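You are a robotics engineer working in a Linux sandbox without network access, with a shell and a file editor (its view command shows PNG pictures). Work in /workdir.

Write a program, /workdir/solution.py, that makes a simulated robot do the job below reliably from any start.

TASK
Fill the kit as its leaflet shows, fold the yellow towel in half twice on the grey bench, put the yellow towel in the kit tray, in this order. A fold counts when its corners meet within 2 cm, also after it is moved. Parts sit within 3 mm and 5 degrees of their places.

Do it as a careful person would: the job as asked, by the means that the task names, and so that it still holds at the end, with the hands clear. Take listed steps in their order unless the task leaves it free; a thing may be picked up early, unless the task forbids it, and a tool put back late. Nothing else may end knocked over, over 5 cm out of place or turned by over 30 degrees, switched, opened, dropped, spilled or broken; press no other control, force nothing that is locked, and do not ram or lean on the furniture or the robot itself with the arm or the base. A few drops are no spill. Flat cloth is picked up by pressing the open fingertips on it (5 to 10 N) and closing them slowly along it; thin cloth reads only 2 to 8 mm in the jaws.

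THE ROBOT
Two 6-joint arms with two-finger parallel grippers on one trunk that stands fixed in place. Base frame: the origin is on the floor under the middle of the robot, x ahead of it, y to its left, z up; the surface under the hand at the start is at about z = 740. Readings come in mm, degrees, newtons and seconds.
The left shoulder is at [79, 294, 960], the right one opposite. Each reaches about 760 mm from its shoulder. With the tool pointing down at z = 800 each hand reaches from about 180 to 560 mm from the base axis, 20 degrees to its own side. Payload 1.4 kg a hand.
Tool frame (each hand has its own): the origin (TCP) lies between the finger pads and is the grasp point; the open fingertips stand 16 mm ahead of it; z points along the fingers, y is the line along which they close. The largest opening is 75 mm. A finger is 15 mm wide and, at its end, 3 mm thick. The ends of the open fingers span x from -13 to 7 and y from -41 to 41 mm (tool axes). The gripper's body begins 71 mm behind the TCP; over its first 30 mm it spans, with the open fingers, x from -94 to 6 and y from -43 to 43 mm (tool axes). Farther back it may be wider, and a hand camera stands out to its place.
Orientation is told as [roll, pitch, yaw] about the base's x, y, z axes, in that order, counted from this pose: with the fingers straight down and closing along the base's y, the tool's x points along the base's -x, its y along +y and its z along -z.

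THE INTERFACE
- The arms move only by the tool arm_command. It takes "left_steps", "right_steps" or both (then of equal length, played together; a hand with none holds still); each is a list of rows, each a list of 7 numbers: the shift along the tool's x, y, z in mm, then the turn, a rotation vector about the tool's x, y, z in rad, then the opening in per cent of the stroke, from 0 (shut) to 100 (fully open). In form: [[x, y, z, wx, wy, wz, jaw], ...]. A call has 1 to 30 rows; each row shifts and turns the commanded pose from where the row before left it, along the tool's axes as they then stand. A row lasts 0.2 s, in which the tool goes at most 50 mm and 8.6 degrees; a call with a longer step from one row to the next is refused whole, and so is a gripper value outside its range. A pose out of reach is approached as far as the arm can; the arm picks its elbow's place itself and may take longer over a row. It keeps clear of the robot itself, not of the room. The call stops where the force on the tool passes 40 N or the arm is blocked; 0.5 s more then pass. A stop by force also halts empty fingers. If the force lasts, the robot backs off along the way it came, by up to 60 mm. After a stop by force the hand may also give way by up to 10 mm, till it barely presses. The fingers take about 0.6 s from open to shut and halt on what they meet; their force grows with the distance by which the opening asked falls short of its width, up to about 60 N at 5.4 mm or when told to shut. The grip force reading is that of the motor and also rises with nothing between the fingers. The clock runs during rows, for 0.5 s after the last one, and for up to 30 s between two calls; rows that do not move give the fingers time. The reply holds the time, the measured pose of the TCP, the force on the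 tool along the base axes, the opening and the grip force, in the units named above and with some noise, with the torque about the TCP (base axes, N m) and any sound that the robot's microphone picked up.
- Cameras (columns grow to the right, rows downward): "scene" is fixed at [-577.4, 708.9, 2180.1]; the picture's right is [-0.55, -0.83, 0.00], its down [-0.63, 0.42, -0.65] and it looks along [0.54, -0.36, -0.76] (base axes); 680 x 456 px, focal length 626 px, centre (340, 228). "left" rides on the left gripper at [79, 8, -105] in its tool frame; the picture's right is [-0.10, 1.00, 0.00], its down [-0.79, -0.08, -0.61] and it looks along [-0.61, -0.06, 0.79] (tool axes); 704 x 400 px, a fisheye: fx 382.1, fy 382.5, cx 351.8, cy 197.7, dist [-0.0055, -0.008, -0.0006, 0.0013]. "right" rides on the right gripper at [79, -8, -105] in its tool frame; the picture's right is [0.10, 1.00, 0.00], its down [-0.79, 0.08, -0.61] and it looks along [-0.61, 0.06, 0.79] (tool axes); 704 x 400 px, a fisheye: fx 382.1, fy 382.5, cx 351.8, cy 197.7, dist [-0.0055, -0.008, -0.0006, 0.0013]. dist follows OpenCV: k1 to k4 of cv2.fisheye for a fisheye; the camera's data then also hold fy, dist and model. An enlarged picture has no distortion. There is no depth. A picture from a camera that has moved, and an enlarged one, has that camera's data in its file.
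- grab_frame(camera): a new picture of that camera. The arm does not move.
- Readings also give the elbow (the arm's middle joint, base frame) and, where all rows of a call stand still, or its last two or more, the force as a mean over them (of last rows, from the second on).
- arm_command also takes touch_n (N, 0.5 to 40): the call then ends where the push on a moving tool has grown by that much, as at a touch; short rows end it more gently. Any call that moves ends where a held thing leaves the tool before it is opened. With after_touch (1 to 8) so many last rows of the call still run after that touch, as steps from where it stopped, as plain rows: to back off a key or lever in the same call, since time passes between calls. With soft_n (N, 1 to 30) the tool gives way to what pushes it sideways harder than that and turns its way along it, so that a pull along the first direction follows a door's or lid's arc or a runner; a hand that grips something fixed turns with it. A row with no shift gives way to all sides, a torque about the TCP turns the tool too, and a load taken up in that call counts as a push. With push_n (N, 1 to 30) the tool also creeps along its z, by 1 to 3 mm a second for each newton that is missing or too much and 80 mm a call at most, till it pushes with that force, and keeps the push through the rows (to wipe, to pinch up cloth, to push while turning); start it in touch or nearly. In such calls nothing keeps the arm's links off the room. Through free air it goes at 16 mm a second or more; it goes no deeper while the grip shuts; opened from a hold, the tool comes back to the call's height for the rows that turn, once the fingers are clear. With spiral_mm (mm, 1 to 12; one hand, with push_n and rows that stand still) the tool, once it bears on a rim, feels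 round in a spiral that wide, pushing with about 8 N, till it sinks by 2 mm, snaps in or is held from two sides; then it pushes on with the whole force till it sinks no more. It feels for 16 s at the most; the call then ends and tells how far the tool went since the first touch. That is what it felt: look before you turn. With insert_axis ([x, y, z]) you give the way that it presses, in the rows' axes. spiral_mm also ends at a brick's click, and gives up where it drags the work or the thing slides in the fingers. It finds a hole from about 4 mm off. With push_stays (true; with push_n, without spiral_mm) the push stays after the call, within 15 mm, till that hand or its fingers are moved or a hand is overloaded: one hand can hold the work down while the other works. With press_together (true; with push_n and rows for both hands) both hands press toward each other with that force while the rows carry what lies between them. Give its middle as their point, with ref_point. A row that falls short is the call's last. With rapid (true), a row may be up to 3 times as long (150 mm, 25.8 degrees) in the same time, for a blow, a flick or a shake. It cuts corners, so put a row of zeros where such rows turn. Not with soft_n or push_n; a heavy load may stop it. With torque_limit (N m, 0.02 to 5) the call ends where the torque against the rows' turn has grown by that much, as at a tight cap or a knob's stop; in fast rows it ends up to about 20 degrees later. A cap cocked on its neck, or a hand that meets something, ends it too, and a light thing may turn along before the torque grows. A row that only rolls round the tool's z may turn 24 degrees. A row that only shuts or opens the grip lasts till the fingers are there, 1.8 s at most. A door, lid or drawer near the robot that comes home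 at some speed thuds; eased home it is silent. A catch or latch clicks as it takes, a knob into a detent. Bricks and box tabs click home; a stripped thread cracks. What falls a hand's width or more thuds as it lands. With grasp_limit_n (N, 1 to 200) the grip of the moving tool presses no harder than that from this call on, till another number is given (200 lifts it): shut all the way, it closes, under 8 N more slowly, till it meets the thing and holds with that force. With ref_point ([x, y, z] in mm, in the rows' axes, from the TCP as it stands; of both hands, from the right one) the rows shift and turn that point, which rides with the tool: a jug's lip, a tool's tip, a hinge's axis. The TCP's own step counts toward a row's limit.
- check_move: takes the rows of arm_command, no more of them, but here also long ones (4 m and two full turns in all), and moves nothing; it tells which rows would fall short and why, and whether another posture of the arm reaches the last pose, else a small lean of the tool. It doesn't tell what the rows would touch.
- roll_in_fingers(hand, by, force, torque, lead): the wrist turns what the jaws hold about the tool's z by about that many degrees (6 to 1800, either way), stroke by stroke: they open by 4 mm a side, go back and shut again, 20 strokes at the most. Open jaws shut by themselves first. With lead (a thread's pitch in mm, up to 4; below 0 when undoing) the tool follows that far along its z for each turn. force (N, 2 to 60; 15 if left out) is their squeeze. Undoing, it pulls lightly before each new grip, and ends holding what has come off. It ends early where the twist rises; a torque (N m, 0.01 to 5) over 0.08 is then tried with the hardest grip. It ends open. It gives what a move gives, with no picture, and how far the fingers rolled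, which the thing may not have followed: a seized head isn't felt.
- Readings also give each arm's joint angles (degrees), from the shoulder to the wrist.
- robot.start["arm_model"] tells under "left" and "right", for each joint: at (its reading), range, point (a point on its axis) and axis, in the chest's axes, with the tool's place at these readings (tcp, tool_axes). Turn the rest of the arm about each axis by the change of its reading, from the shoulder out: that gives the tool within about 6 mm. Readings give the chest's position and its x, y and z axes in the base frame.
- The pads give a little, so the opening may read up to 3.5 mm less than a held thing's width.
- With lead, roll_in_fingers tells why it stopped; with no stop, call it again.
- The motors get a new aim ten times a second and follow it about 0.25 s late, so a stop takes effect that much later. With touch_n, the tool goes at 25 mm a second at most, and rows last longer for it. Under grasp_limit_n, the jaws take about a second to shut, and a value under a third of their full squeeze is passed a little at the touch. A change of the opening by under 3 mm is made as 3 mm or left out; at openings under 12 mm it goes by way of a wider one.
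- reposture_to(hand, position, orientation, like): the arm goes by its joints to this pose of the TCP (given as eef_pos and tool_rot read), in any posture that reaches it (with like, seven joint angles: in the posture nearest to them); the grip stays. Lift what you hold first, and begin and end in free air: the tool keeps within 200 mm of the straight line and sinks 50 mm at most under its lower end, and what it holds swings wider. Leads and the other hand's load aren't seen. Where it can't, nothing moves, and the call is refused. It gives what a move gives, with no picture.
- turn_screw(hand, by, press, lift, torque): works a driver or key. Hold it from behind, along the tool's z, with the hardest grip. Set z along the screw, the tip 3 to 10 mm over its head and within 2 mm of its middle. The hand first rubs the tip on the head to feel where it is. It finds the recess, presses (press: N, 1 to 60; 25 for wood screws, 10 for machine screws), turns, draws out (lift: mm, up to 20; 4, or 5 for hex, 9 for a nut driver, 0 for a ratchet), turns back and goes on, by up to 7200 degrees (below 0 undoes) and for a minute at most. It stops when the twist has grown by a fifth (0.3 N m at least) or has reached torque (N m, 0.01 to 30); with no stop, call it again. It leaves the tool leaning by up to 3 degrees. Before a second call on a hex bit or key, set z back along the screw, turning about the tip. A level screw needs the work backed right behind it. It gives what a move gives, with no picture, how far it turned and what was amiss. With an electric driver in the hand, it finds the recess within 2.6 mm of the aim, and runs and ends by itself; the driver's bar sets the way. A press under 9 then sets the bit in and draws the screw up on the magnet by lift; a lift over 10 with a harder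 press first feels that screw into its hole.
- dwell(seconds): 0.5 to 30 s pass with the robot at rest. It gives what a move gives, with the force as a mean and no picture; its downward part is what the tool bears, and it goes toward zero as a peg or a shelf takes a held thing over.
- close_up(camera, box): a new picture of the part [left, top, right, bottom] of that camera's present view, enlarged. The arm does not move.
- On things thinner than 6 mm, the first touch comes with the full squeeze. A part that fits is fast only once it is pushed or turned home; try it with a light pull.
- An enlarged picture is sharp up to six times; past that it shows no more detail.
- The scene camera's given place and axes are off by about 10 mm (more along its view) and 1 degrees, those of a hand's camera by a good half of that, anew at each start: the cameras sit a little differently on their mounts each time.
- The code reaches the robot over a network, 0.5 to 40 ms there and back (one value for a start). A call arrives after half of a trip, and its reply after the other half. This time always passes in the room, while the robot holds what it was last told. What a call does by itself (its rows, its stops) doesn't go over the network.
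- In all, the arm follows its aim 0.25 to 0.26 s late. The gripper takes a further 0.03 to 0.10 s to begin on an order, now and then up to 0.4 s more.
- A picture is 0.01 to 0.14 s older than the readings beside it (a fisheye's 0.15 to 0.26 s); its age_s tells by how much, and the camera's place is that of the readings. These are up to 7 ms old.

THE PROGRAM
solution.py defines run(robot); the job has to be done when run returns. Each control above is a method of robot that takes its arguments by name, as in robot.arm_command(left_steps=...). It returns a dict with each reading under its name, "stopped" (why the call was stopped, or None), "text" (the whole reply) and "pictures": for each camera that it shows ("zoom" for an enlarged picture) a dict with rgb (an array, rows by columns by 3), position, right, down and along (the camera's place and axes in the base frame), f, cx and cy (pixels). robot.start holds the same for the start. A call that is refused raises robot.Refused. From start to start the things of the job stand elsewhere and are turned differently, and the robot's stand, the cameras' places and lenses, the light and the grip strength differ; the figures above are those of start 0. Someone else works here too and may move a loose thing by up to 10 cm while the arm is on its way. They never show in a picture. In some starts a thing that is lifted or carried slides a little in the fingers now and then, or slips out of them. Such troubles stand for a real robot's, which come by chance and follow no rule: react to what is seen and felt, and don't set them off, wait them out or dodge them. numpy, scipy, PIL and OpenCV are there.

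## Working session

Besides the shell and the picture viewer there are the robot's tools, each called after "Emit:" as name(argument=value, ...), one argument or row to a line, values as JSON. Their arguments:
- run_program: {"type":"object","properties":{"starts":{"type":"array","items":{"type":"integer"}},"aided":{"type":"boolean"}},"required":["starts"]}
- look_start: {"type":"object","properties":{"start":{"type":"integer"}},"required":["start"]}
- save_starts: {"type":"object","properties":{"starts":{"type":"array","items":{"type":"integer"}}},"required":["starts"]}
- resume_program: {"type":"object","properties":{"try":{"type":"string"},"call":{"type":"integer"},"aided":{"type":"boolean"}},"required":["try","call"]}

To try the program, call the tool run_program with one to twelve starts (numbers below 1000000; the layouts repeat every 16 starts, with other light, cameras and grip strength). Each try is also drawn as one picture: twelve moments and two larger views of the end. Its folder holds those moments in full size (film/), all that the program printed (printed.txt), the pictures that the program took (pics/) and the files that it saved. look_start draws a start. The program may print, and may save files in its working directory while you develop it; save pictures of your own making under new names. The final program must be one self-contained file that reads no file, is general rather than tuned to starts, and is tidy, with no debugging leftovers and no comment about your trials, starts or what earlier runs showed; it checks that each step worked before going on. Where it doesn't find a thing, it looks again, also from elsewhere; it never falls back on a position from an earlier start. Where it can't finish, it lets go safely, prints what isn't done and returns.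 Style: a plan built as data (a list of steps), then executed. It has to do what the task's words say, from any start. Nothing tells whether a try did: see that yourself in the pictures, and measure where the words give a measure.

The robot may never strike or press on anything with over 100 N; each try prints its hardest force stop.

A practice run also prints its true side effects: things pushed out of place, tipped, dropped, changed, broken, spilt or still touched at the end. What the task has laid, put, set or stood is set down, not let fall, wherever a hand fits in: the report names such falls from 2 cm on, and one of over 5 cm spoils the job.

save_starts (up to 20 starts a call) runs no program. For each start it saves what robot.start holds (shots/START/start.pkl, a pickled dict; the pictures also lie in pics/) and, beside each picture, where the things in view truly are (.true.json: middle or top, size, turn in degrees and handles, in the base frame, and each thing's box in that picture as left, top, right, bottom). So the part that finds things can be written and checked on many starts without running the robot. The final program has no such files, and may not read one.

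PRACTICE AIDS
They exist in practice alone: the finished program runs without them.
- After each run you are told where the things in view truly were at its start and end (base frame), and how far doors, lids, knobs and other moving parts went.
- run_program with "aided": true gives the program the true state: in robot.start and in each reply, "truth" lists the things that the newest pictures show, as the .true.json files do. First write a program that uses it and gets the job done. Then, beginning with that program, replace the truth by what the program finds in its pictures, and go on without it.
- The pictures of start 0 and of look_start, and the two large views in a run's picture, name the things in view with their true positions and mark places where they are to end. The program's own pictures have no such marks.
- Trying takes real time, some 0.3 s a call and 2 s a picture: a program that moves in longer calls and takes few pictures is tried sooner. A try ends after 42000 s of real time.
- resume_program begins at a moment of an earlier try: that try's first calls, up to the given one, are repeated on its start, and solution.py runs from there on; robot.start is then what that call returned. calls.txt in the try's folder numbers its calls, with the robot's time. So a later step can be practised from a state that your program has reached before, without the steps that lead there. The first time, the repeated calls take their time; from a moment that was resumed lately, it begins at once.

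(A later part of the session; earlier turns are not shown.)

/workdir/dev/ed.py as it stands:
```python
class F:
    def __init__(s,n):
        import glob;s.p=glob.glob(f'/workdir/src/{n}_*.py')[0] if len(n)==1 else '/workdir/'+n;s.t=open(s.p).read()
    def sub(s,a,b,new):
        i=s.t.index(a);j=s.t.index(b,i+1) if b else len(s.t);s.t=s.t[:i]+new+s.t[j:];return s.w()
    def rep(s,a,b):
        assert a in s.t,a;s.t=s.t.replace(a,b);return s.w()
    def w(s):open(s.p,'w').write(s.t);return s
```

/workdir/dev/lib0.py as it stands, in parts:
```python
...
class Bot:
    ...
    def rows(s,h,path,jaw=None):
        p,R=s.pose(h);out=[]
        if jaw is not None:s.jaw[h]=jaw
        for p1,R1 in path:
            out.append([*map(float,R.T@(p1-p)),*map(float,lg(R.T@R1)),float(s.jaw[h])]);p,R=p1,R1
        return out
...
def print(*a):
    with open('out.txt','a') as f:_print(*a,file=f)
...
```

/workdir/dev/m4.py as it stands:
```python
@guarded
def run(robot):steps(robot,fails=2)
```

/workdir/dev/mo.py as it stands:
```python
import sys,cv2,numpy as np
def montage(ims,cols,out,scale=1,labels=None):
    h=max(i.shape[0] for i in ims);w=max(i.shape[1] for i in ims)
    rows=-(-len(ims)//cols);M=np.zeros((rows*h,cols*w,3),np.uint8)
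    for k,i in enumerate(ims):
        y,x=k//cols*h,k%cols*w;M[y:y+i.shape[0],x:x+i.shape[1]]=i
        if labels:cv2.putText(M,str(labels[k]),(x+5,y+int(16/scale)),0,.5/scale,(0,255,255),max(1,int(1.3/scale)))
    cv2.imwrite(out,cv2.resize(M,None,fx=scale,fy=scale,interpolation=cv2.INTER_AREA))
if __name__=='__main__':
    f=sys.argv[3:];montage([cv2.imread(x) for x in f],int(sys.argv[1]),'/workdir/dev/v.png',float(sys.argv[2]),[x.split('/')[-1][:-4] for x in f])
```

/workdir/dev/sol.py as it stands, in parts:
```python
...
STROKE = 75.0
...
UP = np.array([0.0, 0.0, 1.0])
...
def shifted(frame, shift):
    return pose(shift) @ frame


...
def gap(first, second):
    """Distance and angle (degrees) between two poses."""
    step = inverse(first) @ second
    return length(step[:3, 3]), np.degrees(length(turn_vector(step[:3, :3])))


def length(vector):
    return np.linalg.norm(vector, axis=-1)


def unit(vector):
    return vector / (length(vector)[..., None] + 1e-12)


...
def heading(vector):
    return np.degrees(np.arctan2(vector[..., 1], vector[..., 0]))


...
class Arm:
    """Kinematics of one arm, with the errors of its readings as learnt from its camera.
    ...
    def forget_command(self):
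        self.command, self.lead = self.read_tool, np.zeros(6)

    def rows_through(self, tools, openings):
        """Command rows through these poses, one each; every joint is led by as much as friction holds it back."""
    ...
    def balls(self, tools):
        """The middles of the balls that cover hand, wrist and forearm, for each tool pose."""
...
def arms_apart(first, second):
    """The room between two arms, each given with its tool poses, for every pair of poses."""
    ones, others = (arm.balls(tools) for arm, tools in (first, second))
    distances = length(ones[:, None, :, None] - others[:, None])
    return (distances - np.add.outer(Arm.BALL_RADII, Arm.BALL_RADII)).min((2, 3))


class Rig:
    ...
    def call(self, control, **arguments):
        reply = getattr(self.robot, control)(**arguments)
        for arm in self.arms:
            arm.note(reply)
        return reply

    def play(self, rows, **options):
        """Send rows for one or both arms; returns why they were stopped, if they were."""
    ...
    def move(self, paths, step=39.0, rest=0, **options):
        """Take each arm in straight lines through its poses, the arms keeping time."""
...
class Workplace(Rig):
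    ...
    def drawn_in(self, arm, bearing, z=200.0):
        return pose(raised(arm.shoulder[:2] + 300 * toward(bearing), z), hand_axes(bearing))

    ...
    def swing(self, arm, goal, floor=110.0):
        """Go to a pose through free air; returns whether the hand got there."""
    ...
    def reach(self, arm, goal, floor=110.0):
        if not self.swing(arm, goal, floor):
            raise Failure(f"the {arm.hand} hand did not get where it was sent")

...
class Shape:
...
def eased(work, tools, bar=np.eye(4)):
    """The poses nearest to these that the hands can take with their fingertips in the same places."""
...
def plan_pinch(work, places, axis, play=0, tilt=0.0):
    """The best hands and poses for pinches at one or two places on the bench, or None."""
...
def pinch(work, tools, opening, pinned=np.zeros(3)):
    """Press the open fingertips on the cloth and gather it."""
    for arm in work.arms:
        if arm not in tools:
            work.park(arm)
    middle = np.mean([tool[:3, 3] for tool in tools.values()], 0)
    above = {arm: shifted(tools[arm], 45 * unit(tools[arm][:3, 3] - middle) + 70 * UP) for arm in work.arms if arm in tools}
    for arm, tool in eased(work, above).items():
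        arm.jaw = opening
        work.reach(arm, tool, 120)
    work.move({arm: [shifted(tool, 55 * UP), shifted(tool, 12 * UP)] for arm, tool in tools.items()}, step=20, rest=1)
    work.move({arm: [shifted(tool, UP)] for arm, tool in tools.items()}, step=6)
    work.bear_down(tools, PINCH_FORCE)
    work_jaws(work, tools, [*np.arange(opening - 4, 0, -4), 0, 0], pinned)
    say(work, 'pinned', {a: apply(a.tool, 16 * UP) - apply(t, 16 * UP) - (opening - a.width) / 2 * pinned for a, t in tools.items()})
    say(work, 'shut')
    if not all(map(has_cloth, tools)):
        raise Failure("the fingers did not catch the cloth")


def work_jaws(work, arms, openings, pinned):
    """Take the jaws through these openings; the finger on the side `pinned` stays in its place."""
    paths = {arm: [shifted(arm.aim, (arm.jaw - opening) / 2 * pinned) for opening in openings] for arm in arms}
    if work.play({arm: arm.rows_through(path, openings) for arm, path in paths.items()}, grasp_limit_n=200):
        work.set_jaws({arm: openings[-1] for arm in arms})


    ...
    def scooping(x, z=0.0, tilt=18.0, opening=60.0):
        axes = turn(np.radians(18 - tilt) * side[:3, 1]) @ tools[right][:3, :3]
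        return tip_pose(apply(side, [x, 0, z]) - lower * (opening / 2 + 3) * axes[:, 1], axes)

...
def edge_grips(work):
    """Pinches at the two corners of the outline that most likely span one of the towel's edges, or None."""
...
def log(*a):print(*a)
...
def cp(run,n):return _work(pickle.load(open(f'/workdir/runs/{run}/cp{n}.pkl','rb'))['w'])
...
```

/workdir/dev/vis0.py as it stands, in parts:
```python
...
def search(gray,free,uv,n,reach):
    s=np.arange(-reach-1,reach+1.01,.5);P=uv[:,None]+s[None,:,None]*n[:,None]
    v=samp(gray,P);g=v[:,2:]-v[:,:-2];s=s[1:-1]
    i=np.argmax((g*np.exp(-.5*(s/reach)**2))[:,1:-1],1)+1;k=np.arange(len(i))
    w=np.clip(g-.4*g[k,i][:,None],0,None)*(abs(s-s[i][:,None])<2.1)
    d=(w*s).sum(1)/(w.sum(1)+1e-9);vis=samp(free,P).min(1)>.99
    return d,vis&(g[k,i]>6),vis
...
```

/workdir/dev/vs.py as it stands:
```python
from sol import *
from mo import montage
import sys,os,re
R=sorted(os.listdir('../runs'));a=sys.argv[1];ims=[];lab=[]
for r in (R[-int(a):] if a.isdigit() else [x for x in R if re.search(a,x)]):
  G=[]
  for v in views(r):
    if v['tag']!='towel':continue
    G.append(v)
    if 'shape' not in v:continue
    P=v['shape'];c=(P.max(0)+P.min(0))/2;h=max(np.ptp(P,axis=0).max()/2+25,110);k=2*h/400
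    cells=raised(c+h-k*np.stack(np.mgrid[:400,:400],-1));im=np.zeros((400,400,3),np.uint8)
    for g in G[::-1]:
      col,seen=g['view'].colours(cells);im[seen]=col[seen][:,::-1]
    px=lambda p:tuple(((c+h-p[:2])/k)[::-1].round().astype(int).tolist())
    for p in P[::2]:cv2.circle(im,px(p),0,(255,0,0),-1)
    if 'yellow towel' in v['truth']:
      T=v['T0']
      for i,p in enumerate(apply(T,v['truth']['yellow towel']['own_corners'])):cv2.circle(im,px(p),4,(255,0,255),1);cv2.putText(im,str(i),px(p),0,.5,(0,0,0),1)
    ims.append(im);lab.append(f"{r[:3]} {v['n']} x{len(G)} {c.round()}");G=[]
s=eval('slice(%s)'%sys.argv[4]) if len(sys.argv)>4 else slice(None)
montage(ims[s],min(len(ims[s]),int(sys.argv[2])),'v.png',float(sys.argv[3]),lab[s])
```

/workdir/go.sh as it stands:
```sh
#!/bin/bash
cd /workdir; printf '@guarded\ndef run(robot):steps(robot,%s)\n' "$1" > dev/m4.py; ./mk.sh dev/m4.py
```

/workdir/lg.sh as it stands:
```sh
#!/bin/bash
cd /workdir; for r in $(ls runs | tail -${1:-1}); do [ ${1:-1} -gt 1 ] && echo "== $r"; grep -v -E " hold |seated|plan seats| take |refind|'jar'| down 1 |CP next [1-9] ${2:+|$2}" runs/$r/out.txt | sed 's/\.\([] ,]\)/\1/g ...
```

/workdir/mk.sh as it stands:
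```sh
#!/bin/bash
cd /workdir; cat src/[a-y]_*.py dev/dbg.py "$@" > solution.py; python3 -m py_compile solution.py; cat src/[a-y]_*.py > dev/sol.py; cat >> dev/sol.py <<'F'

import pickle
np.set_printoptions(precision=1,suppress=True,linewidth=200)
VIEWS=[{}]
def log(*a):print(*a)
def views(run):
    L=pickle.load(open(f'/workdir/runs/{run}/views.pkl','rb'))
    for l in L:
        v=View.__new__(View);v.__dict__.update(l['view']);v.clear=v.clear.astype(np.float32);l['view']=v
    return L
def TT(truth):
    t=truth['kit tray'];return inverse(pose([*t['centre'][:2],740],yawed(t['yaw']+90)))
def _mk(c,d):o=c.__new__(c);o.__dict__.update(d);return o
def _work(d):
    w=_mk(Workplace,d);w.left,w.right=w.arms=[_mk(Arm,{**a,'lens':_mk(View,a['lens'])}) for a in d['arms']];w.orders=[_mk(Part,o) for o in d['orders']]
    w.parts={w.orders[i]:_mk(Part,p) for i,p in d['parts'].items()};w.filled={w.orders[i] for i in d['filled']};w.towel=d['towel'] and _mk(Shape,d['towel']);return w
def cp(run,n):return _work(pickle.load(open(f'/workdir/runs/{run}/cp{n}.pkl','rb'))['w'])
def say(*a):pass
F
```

View /workdir/dev/v.png

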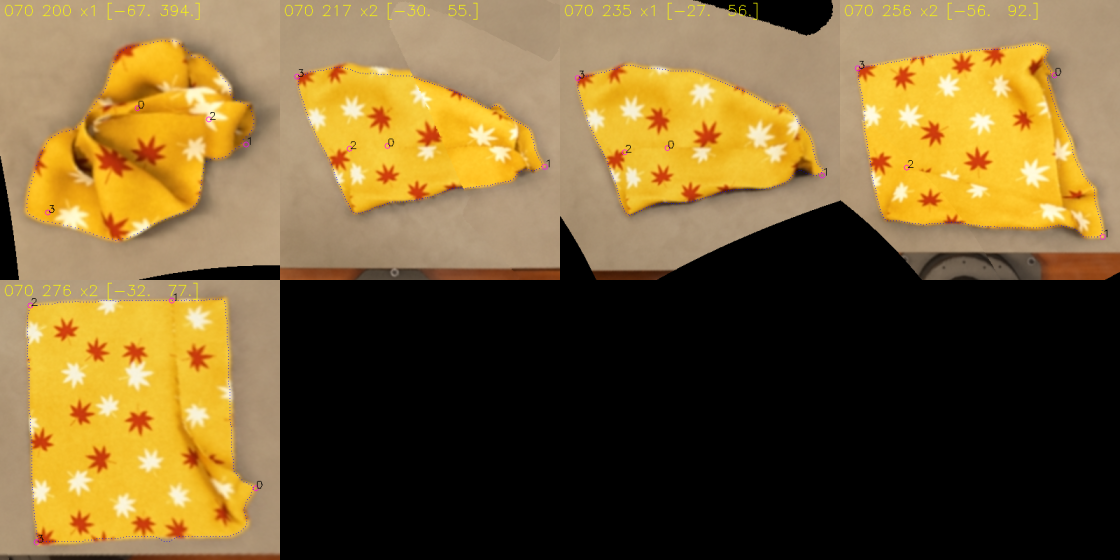

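```bash
cd /workdir/dev && python3 - <<'E'
from ed import F
a=F('a')
a.rep("[[1, 1, 0], [1, 0.75, 0], [1, 0.5, 0]]).T","np.clip(np.subtract.outer(np.linspace(2, 0.5, 7), [0, 1, 2]), 0, 1)).T")
a.rep("and of three on the forearm,","and of seven from the wrist back to the upper arm,").rep("+ [35, 55, 55])","+ [35] + [55] * 6)")
a.rep("cover hand, wrist and forearm,","cover the hand and the arm,")
a.sub("    def play(self, rows","    def move(self, paths",'''    def play(self, rows, **options):
        """Send rows for one or both arms; returns why they were stopped, if they were."""
        steps = {arm.hand + "_steps": values.tolist() for arm, values in rows.items()}
        reply = self.call("arm_command", **steps, **options)
        for arm, values in rows.items():
            arm.jaw = values[-1, 6] * STROKE / 100
            if reply["stopped"] or f"{arm.hand} hand out of reach" in reply["text"]:
                arm.forget_command()
        return reply["stopped"]

    def follow(self, paths, openings=None, **options):
        """Take each arm through its poses, a row each; cloth that brushes off the fingers does not end the move."""
        done, count = 0, max(map(len, paths.values()))
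        jaws = {arm: np.broadcast_to(arm.jaw if openings is None else openings, count) for arm in paths}
        while done < count:
            part = slice(done, done + 30)
            stopped = self.play({arm: arm.rows_through(paths[arm][part], jaws[arm][part]) for arm in paths}, **options)
            loss = re.search(r"row (\\d+).*left the tool", stopped or "")
            if stopped and not loss:
                return
            done += max(int(loss[1]) - 1, 1) if loss else 30

''')
a.sub("        return self.play({arm: arm.rows_through(path + path","    def settle","""        self.follow({arm: path + path[-1:] * rest for arm, path in fine.items()}, **options)

""")
a.rep("self.play({arm: [[0] * 6 + [100 * opening / STROKE]] * 2 for arm, opening in openings.items()}, **options)","self.play({arm: np.array([[0] * 6 + [100 * openings[arm] / STROKE]] * 2) for arm in openings}, **options)")
a.rep("import itertools\n","import itertools\nimport re\n")
h=F('h')
h.sub("    if work.play({arm: arm.rows_through(path, openings)","\n\ndef take_near","    work.follow(paths, openings, grasp_limit_n=200)\n")
h.sub("    for part in (stations[:7]","    work_jaws(work, [right]","""    work.follow({right: [scooping(*station) for station in stations]}, stations[:, 3])
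    log('push', (right.tool - scooping(0, 0, *stations[-1, 2:]))[:3, 3])
""")
h.sub('        """Carry the bar through these frames;',"        self.frame = frames[-1]",'''        """Carry the bar through these frames."""
        stations = [eased(self.work, {arm: frame @ hand for arm, hand in self.hands.items()}, frame) for frame in frames]
        self.work.move({arm: [tools[arm] for tools in stations] for arm in self.hands}, step, rest)
''')
h.rep("""    above = {arm: shifted(tools[arm], 45 * unit(tools[arm][:3, 3] - middle) + 70 * UP) for arm in work.arms if arm in tools}
    for arm, tool in eased(work, above).items():
        arm.jaw = opening
        work.reach(arm, tool, 120)
""","""    above = eased(work, {arm: shifted(tool, 45 * unit(tool[:3, 3] - middle) + 70 * UP) for arm, tool in tools.items()})
    for arm in sorted(above, key=work.is_parked):
        arm.jaw = opening
        work.reach(arm, above[arm], 120)
""")
c=F('c')
c.sub("    def park(self, arm):","    def lookouts",'''    def parking(self, arm):
        return self.drawn_in(arm, heading(arm.stand[:3, 0]) + (65 if arm is self.left else -65), 220)

    def is_parked(self, arm):
        return gap(arm.tool, self.parking(arm))[0] < 40

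    def park(self, arm):
        """Fold the arm away to its own side."""
        if not self.is_parked(arm):
            self.swing(arm, self.parking(arm))

''')
F('g').rep("[0, 120, 0]","[0, 200, 0]")
F('i').rep("BENCH[0, 0] + 32","BENCH[0, 0] + 40").rep("+ 8) / 30 + bulge / 20","+ 8) / 22 + bulge / 30")
E
grep -n "work.move\|self.move" ../src/*.py | grep -E "if |= |return"; cd ..; ./go.sh fails=2; cd dev; python3 - <<'E'
from sol import *
for n in (282,229):
  w=cp('070_start7',n);a,b=[x.balls(x.tool[None])[0] for x in w.arms]
  D=length(a[:,None]-b)-np.add.outer(Arm.BALL_RADII,Arm.BALL_RADII)
  print(n,[(int(i),int(j),round(D[i,j])) for i,j in zip(*np.unravel_index(np.argsort(D,axis=None)[:6],D.shape))],w.left.tool[:3,3],w.right.tool[:3,3])
w=cp('070_start7',282);edge_grips(w)
for y in (0,40,80,120):
  t=plan_pinch(w,[[-140,y],[110,y]],90);print(y,t and [(a.hand,round(heading(-x[:3,0])),round(np.degrees(np.arccos(-x[2,2])))) for a,x in t.items()],t and arms_apart(*[(a,x[None]) for a,x in t.items()]))
E
```

```text
282 [(13, 4, 24), (13, 9, 24), (12, 9, 26), (12, 4, 26), (13, 10, 46), (14, 9, 48)] [133.  207.1  82.3] [-89.4  93.5 138.3]
229 [(9, 9, 23), (9, 4, 23), (4, 9, 23), (4, 4, 23), (1, 6, 31), (6, 1, 32)] [-106.1  133.4  108.3] [-63.3 -85.9 109.3]
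pair 1.2954258092171604 [  94.6  206.8 -165.4  196.7] True
0 [('left', 0, 21), ('right', 0, 36)] [[24.1]]
40 [('right', 0, 21), ('left', 0, 30)] [[25.1]]
80 [('right', 0, 21), ('left', 0, 27)] [[22.4]]
120 [('right', 0, 27), ('left', 0, 24)] [[27.4]]
```

```bash
cd /workdir/dev && python3 - <<'E'
from ed import F
h=F('h')
h.sub("    middle = np.mean([tool[:3, 3]","    for arm in sorted(above","""    aside = 120 * (len(tools) - 1) * unit(work.left.shoulder - work.right.shoulder)
    above = eased(work, {arm: shifted(tool, 85 * UP + (aside if arm is work.left else -aside)) for arm, tool in tools.items()})
""")
E
cd ..; ./go.sh fails=2
```

```text
(no output)
```

Emit:
resume_program(
  try="070_start7",
  call=271,
  aided=true,
)

```text
start 7: the program ran to its end; ended at 1116 s after 196 calls; force stops 0; side effects: none; picture: runs/071_start7/film.png
truly, at the start (base frame, mm): red plum stamp middle [451.0, -370.0, 760.0], turned 154.0 degrees; blue wave stamp middle [568.0, -199.0, 760.0], turned -55.0 degrees; green pine stamp middle [654.0, -255.0, 760.0], turned 27.0 degrees; purple iris stamp middle [410.0, -156.0, 760.0], turned -72.0 degrees; red ink jar middle [733.0, -232.0, 760.0], turned -146.0 degrees; blue ink jar middle [547.0, -281.0, 760.0], turned 126.0 degrees; green ink jar middle [435.0, -262.0, 760.0], turned 105.0 degrees; yellow towel middle [435.0, 380.0, 759.0], its own corners [[459.0, 392.0, 741.0], [424.0, 289.0, 741.0], [448.0, 324.0, 782.0], [360.0, 477.0, 741.0]], 24% lying open; grey bench top [635.0, 180.0, 740.0], turned 90.0 degrees; kit tray top [549.0, -5.0, 745.0], turned 90.0 degrees; kit tray middle [495.0, -5.0, 753.0], turned -90.0 degrees
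truly, at the end (base frame, mm): red plum stamp middle [363.0, -226.0, 765.0], turned -90.0 degrees; blue wave stamp middle [362.0, -278.0, 765.0], turned -90.0 degrees; green pine stamp middle [362.0, -330.0, 765.0], turned -90.0 degrees; purple iris stamp middle [361.0, -383.0, 765.0], turned -90.0 degrees; red ink jar middle [414.0, -241.0, 765.0], turned -147.0 degrees; blue ink jar middle [413.0, -304.0, 765.0], turned 170.0 degrees; green ink jar middle [412.0, -369.0, 765.0], turned 29.0 degrees; yellow towel middle [476.0, 76.0, 742.0], its own corners [[627.0, 244.0, 750.0], [647.0, -67.0, 742.0], [326.0, -88.0, 753.0], [314.0, 219.0, 762.0]], 98% lying open; grey bench top [635.0, 180.0, 740.0], turned 90.0 degrees; kit tray top [552.0, -305.0, 745.0], turned 90.0 degrees; kit leaflet middle [834.0, 150.0, 873.0], turned -84.0 degrees; kit tray middle [498.0, -305.0, 753.0], turned -90.0 degrees
```

```bash
cd /workdir && ./lg.sh 1 'pinned'; cd dev; python3 vs.py 1 4 .7
```

```text
276: shape 0.83 [-32 89] 2 [315 265] 27 [313 260 313 260] ['118/-2', '88/5', '95/4', '96/3'] [[-122,-76,2],[126,35,3],[120,222,3],[-193,214,6]]
276: pair 1.60 [94.5 204.9 -165.2 196.8] True
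283: shut 2.3, 2 2.5, -1 [[-131,-72,3],[124,41,3],[115,209,3],[-188,192,3]]
284: REACH ['right hand n: row 16 row 16: joint 6 at its end 1 is at the shoulder; short by 3.0 mm and 8.0 degrees']
285: REACH ['right hand n: row 14 row 14: joint 6 at its end 1 is at the shoulder; short by 3.0 mm and 8.0 degrees']
285: taut 273.48 231.52
286: REACH ['right hand n: row 9 row 9: joint 6 at its end 1 is at the shoulder; short by 3.0 mm and 9.0 degrees']
286: hung 2.5, 226 2.1, 286 [[3,-96,1],[118,110,3],[121,151,215],[51,-60,279]]
287: REACH ['right hand n: row 9 row 9: joint 6 at its end 1 is at the shoulder; short by 4.0 mm and 8.0 degrees']
288: REACH ['right hand n: row 1 row 1: joint 6 at its end 1 is at the shoulder; short by 11.0 mm and 8.0 degrees']
290: REACH ['right hand n: row 11 row 11: joint 6 at its end 1 is at the shoulder; short by 2.0 mm and 6.0 degrees']
291: REACH ['right hand n: row 9 row 9: joint 6 at its end 1 is at the shoulder; short by 4.0 mm and 8.0 degrees']
291: laid 21.6, 227 22.3, 118 [[-9,-91,1],[120,105,1],[157,151,1],[108,-24,17]]
292: CP next 10 mark t 600.8 774
296: RESYNC 148.79, 50.66
300: shape 0.34 [117 16] -8 [152 254] 39 [[-9,-91,1],[120,105,1],[157,151,1],[108,-24,17]]
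300: trail ['right', [9.9, -83]]
308: shut 21.6, 203 2.1, -1 [[21,-82,2],[120,105,1],[157,151,1],[107,-24,20]]
310: hung 21.6, 203 2.1, 180 [[-179,117,180],[-26,97,1],[63,111,3],[-108,40,7]]
315: laid 21.6, 203 22.3, 108 [[-44,-93,33],[-108,153,1],[29,128,1],[-54,155,14]]
316: CP next 10 mark t 675.2 891
323: shape 0.28 [-40 72] -5 [120 286] 38 [[-44,-93,33],[-108,153,1],[29,128,1],[-54,155,14]]
323: trail ['left', [10.9, 198.2]]
328: shut 1.9, 2 22.3, 203 [[-44,-83,32],[-106,162,2],[27,127,1],[-52,167,11]]
330: hung 1.9, 440 22.3, 203 [[-140,404,109],[-9,492,273],[-6,424,380],[15,397,218]]
335: laid 21.8, 108 22.3, 203 [[-80,316,11],[12,112,2],[27,-61,1],[-97,104,7]]
336: CP next 10 mark t 728.9 972
340: shape 0.37 [-58 115] 3 [125 378] 55 [[-80,316,11],[12,112,2],[27,-61,1],[-97,104,7]]
340: pair 4.94 [6.7 -37.5 -27.4 258.6] True
346: shut 3.8, 2 2.3, -1 [[-77,313,14],[13,113,2],[-6,-53,18],[-97,104,8]]
350: taut 371.56 360.45
351: hung 3.6, 324 2.3, 315 [[193,310,283],[228,120,175],[179,-111,324],[204,68,89]]
355: laid 21.6, 109 22.5, 108 [[-117,320,1],[4,110,19],[-145,-135,3],[76,73,1]]
356: CP next 10 mark t 791.7 1115
361: shape 0.62 [-135 93] 38 [303 338] 135 [[-117,320,1],[4,110,19],[-145,-135,3],[76,73,1]]
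361: pair 1.94 [44.1 77.3 -113.5 290.2] False
361: pair 5.21 [-147.9 -109.3 42.4 60.7] True
367: STOP stopped in row 10 left hand: the held thing left the tool; the commanded pose is now the measured one
368: shut 2.5, -1 3.1, 1 [[-106,313,1],[7,102,18],[-170,-115,7],[52,83,13]]
371: taut 308.82 281.00
372: hung 2.3, 310 2.9, 316 [[173,240,28],[193,-57,38],[191,-76,318],[186,229,318]]
376: laid 22.5, 106 21.8, 107 [[136,248,7],[137,-58,18],[-185,-77,8],[-172,229,20]]
377: CP next 10 mark t 857.1 1234
382: shape 1.0 [-22 86] 2 [332 312] 15 [326 316 315 317] ['87/4', '92/-2', '86/6', '102/3'] [[136,248,7],[137,-58,18],[-185,-77,8],[-172,229,20]]
383: CP next 11 spread_towel t 872.8 1247
383: fold ['right', [-150.2, 79.6], 3, 15, 'left', [102.8, 93.5], 3, 27]
387: REACH ['left hand o: row 7 row 7: the arm would meet the other arm; short by 10.0 mm and 0.0 degrees']
388: REACH ['left hand o: row 1 row 1: the arm would meet the other arm; short by 9.0 mm and 0.0 degrees']
389: REACH ['left hand o: row 1 row 1: the arm would meet the other arm; short by 12.0 mm and 2.0 degrees', 'right hand n: row 1 row 1: the arm would meet the other arm; short by 9.0 mm and 
390: shut 0.0, 51 0.0, 51 [[136,248,7],[137,-58,18],[-185,-77,8],[-172,229,20]]
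390: FAIL fold the towel once the fingers did not catch the cloth
391: REACH ['right hand n: row 1 row 1: the arm would meet the other arm; short by 16.0 mm and 1.0 degrees']
392: CP next 10 fold_once t 895.4 1260
393: REACH ['right hand n: row 1 row 1: the arm would meet the other arm; short by 16.0 mm and 0.0 degrees']
393: RESYNC 681.76, 70.07
394: REACH ['right hand n: row 1 row 1: the arm would meet the other arm; short by 24.0 mm and 0.0 degrees']
394: RESYNC 681.68, 70.07
395: REACH ['right hand n: row 1 row 1: the arm would meet the other arm; short by 35.0 mm and 0.0 degrees']
395: RESYNC 681.68, 70.07
396: REACH ['left hand o: row 1 row 1: the arm would meet the other arm; short by 9.0 mm and 1.0 degrees']
396: RESYNC 326.50, 85.37
398: shape 0.81 [-22 87] 1 [330 310] 123 [[136,248,7],[137,-58,18],[-185,-77,8],[-172,229,20]]
398: pair 1.28 [127.2 -40.4 124.2 221.6] True
404: STOP stopped in row 10 left hand: the held thing left the tool; the commanded pose is now the measured one
405: shut 4.2, 3 2.7, 1 [[109,217,26],[110,-38,27],[-177,-65,8],[-146,240,20]]
407: taut 278.96 251.50
408: hung 2.7, 312 2.5, 312 [[179,194,329],[178,-46,327],[130,-68,28],[162,206,45]]
412: laid 21.8, 108 21.6, 111 [[-175,214,30],[-118,-65,11],[90,-117,1],[124,197,1]]
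413: CP next 10 mark t 949.9 1366
417: shape 0.84 [-27 58] -6 [276 314] 23 [267 315 287 300] ['90/2', '87/5', '100/2', '88/2'] [[-175,214,30],[-118,-65,11],[90,-117,1],[124,197,1]]
417: pair 1.27 [-150.9 199 -155.9 -51.6] True
423: STOP stopped in row 11 right hand: the held thing left the tool; the commanded pose is now the measured one
424: shut 2.1, 2 4.2, 1 [[-146,208,48],[-132,-64,2],[73,-117,1],[106,197,1]]
426: taut 274.61 257.25
427: hung 1.9, 308 4.0, 312 [[156,210,333],[212,-54,308],[154,-68,85],[170,194,68]]
431: laid 21.8, 108 21.8, 106 [[-192,217,36],[-120,-64,3],[79,-102,1],[78,208,1]]
432: CP next 10 mark t 1002.0 1471
437: shape 0.81 [-40 68] -5 [273 311] 26 [262 318 289 298] ['85/5', '88/4', '98/5', '67/10'] [[-192,217,36],[-120,-64,3],[79,-102,1],[78,208,1]]
437: pair 1.30 [63.9 -76.1 74.9 186.5] True
444: shut 8.8, -1 2.3, 1 [[-184,215,45],[-111,-65,3],[48,-94,4],[61,204,1]]
446: taut 285.96 272.40
447: hung 9.0, 311 2.3, 313 [[176,244,25],[181,-63,13],[195,-77,312],[194,223,314]]
451: laid 21.8, 109 22.3, 104 [[132,249,10],[152,-62,2],[-169,-83,13],[-181,224,22]]
452: CP next 10 mark t 1071.7 1579
458: shape 1.0 [-18 82] 4 [331 313] 11 [319 302 320 314] ['96/2', '101/0', '91/1', '100/2'] [[132,249,10],[152,-62,2],[-169,-83,13],[-181,224,22]]
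459: CP next 11 spread_towel t 1096.0 1596
459: fold ['right', [-145, 71.3], 5, 15, 'left', [106.6, 92.2], 5, 27]
462: REACH ['left hand o: row 7 row 7: the arm would meet the other arm; short by 5.0 mm and 0.0 degrees']
463: REACH ['left hand o: row 1 row 1: the arm would meet the other arm; short by 7.0 mm and 0.0 degrees']
464: REACH ['left hand o: row 1 row 1: the arm would meet the other arm; short by 13.0 mm and 2.0 degrees', 'right hand n: row 1 row 1: the arm would meet the other arm; short by 8.0 mm and 
465: shut 0.0, 44 0.0, 51 [[132,249,10],[152,-62,2],[-169,-83,13],[-181,224,22]]
465: FAIL fold the towel once the fingers did not catch the cloth
466: REACH ['right hand n: row 1 row 1: the arm would meet the other arm; short by 16.0 mm and 1.0 degrees']
467: CP next 10 fold_once t 1116.4 1608
467: real time 1608
```

View /workdir/dev/v.png

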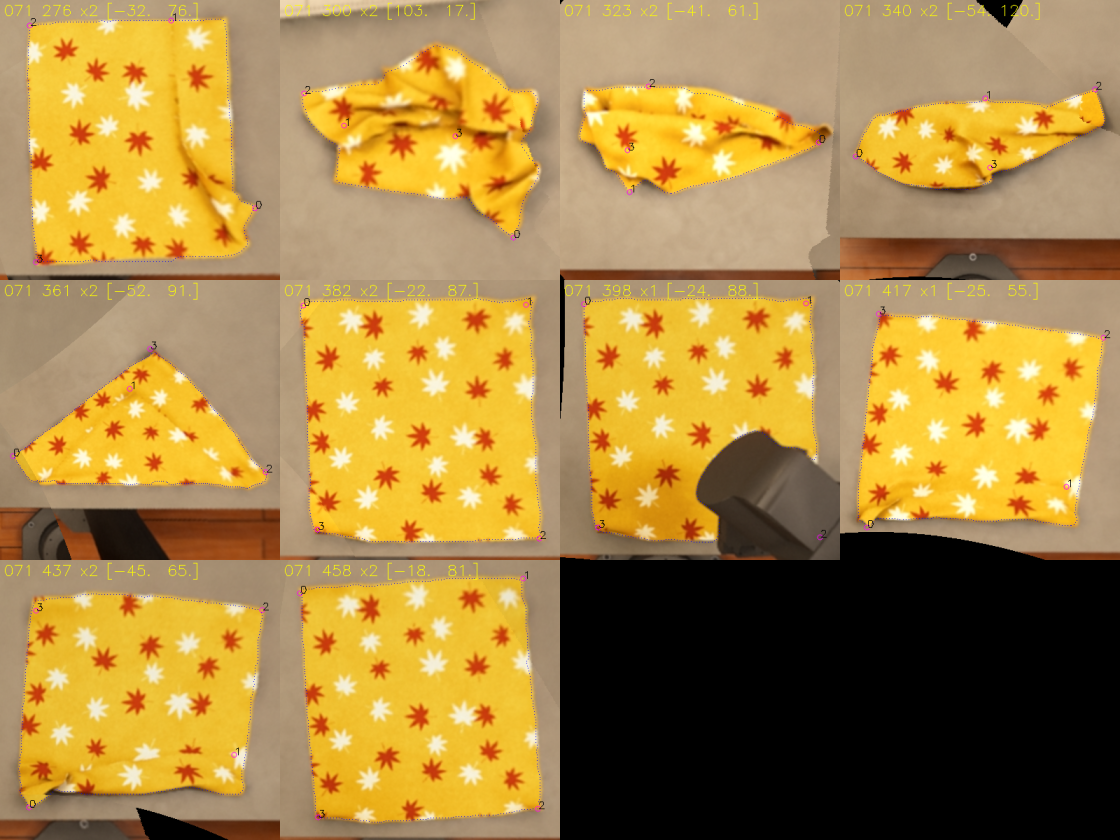

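```bash
cd /workdir/dev; python3 - <<'E'
from sol import *
for n in (392,467):
  w=cp('071_start7',n);a,b=[x.balls(x.tool[None])[0] for x in w.arms]
  D=length(a[:,None]-b)-np.add.outer(Arm.BALL_RADII,Arm.BALL_RADII)
  print(n,[(int(i),int(j),round(D[i,j])) for i,j in zip(*np.unravel_index(np.argsort(D,axis=None)[:7],D.shape))],w.left.tool[:3,3],w.right.tool[:3,3],np.degrees(w.left.offsets),np.degrees(w.right.offsets))
print(np.degrees(w.left.limits),w.left.links,w.left.wrist)
E
```

```text
392 [(12, 4, 20), (12, 9, 20), (8, 6, 21), (13, 9, 23), (13, 4, 23), (13, 10, 24), (3, 1, 27)] [96.  99.9 71.1] [-148.5   78.6   66.9] [ 0.   0.1  0.9  0.   0.3 -1.1] [0.  0.6 0.3 1.6 2.4 1.9]
467 [(12, 4, 18), (12, 9, 18), (8, 6, 20), (13, 9, 20), (13, 4, 20), (3, 1, 23), (13, 10, 26)] [97.2 95.4 68.4] [-144.7   71.4   66. ] [ 0.   0.1  0.9  0.   0.3 -1.1] [0.  0.6 0.3 1.6 2.4 1.9]
[[-148.  -178.   -11.8  -74.2  -88.  -118. ]
 [ 173.    28.   161.2  101.8   88.   118. ]] [ 20.  264.  252.2  74. ] [ -43.9   -0.1 -166.4]
```

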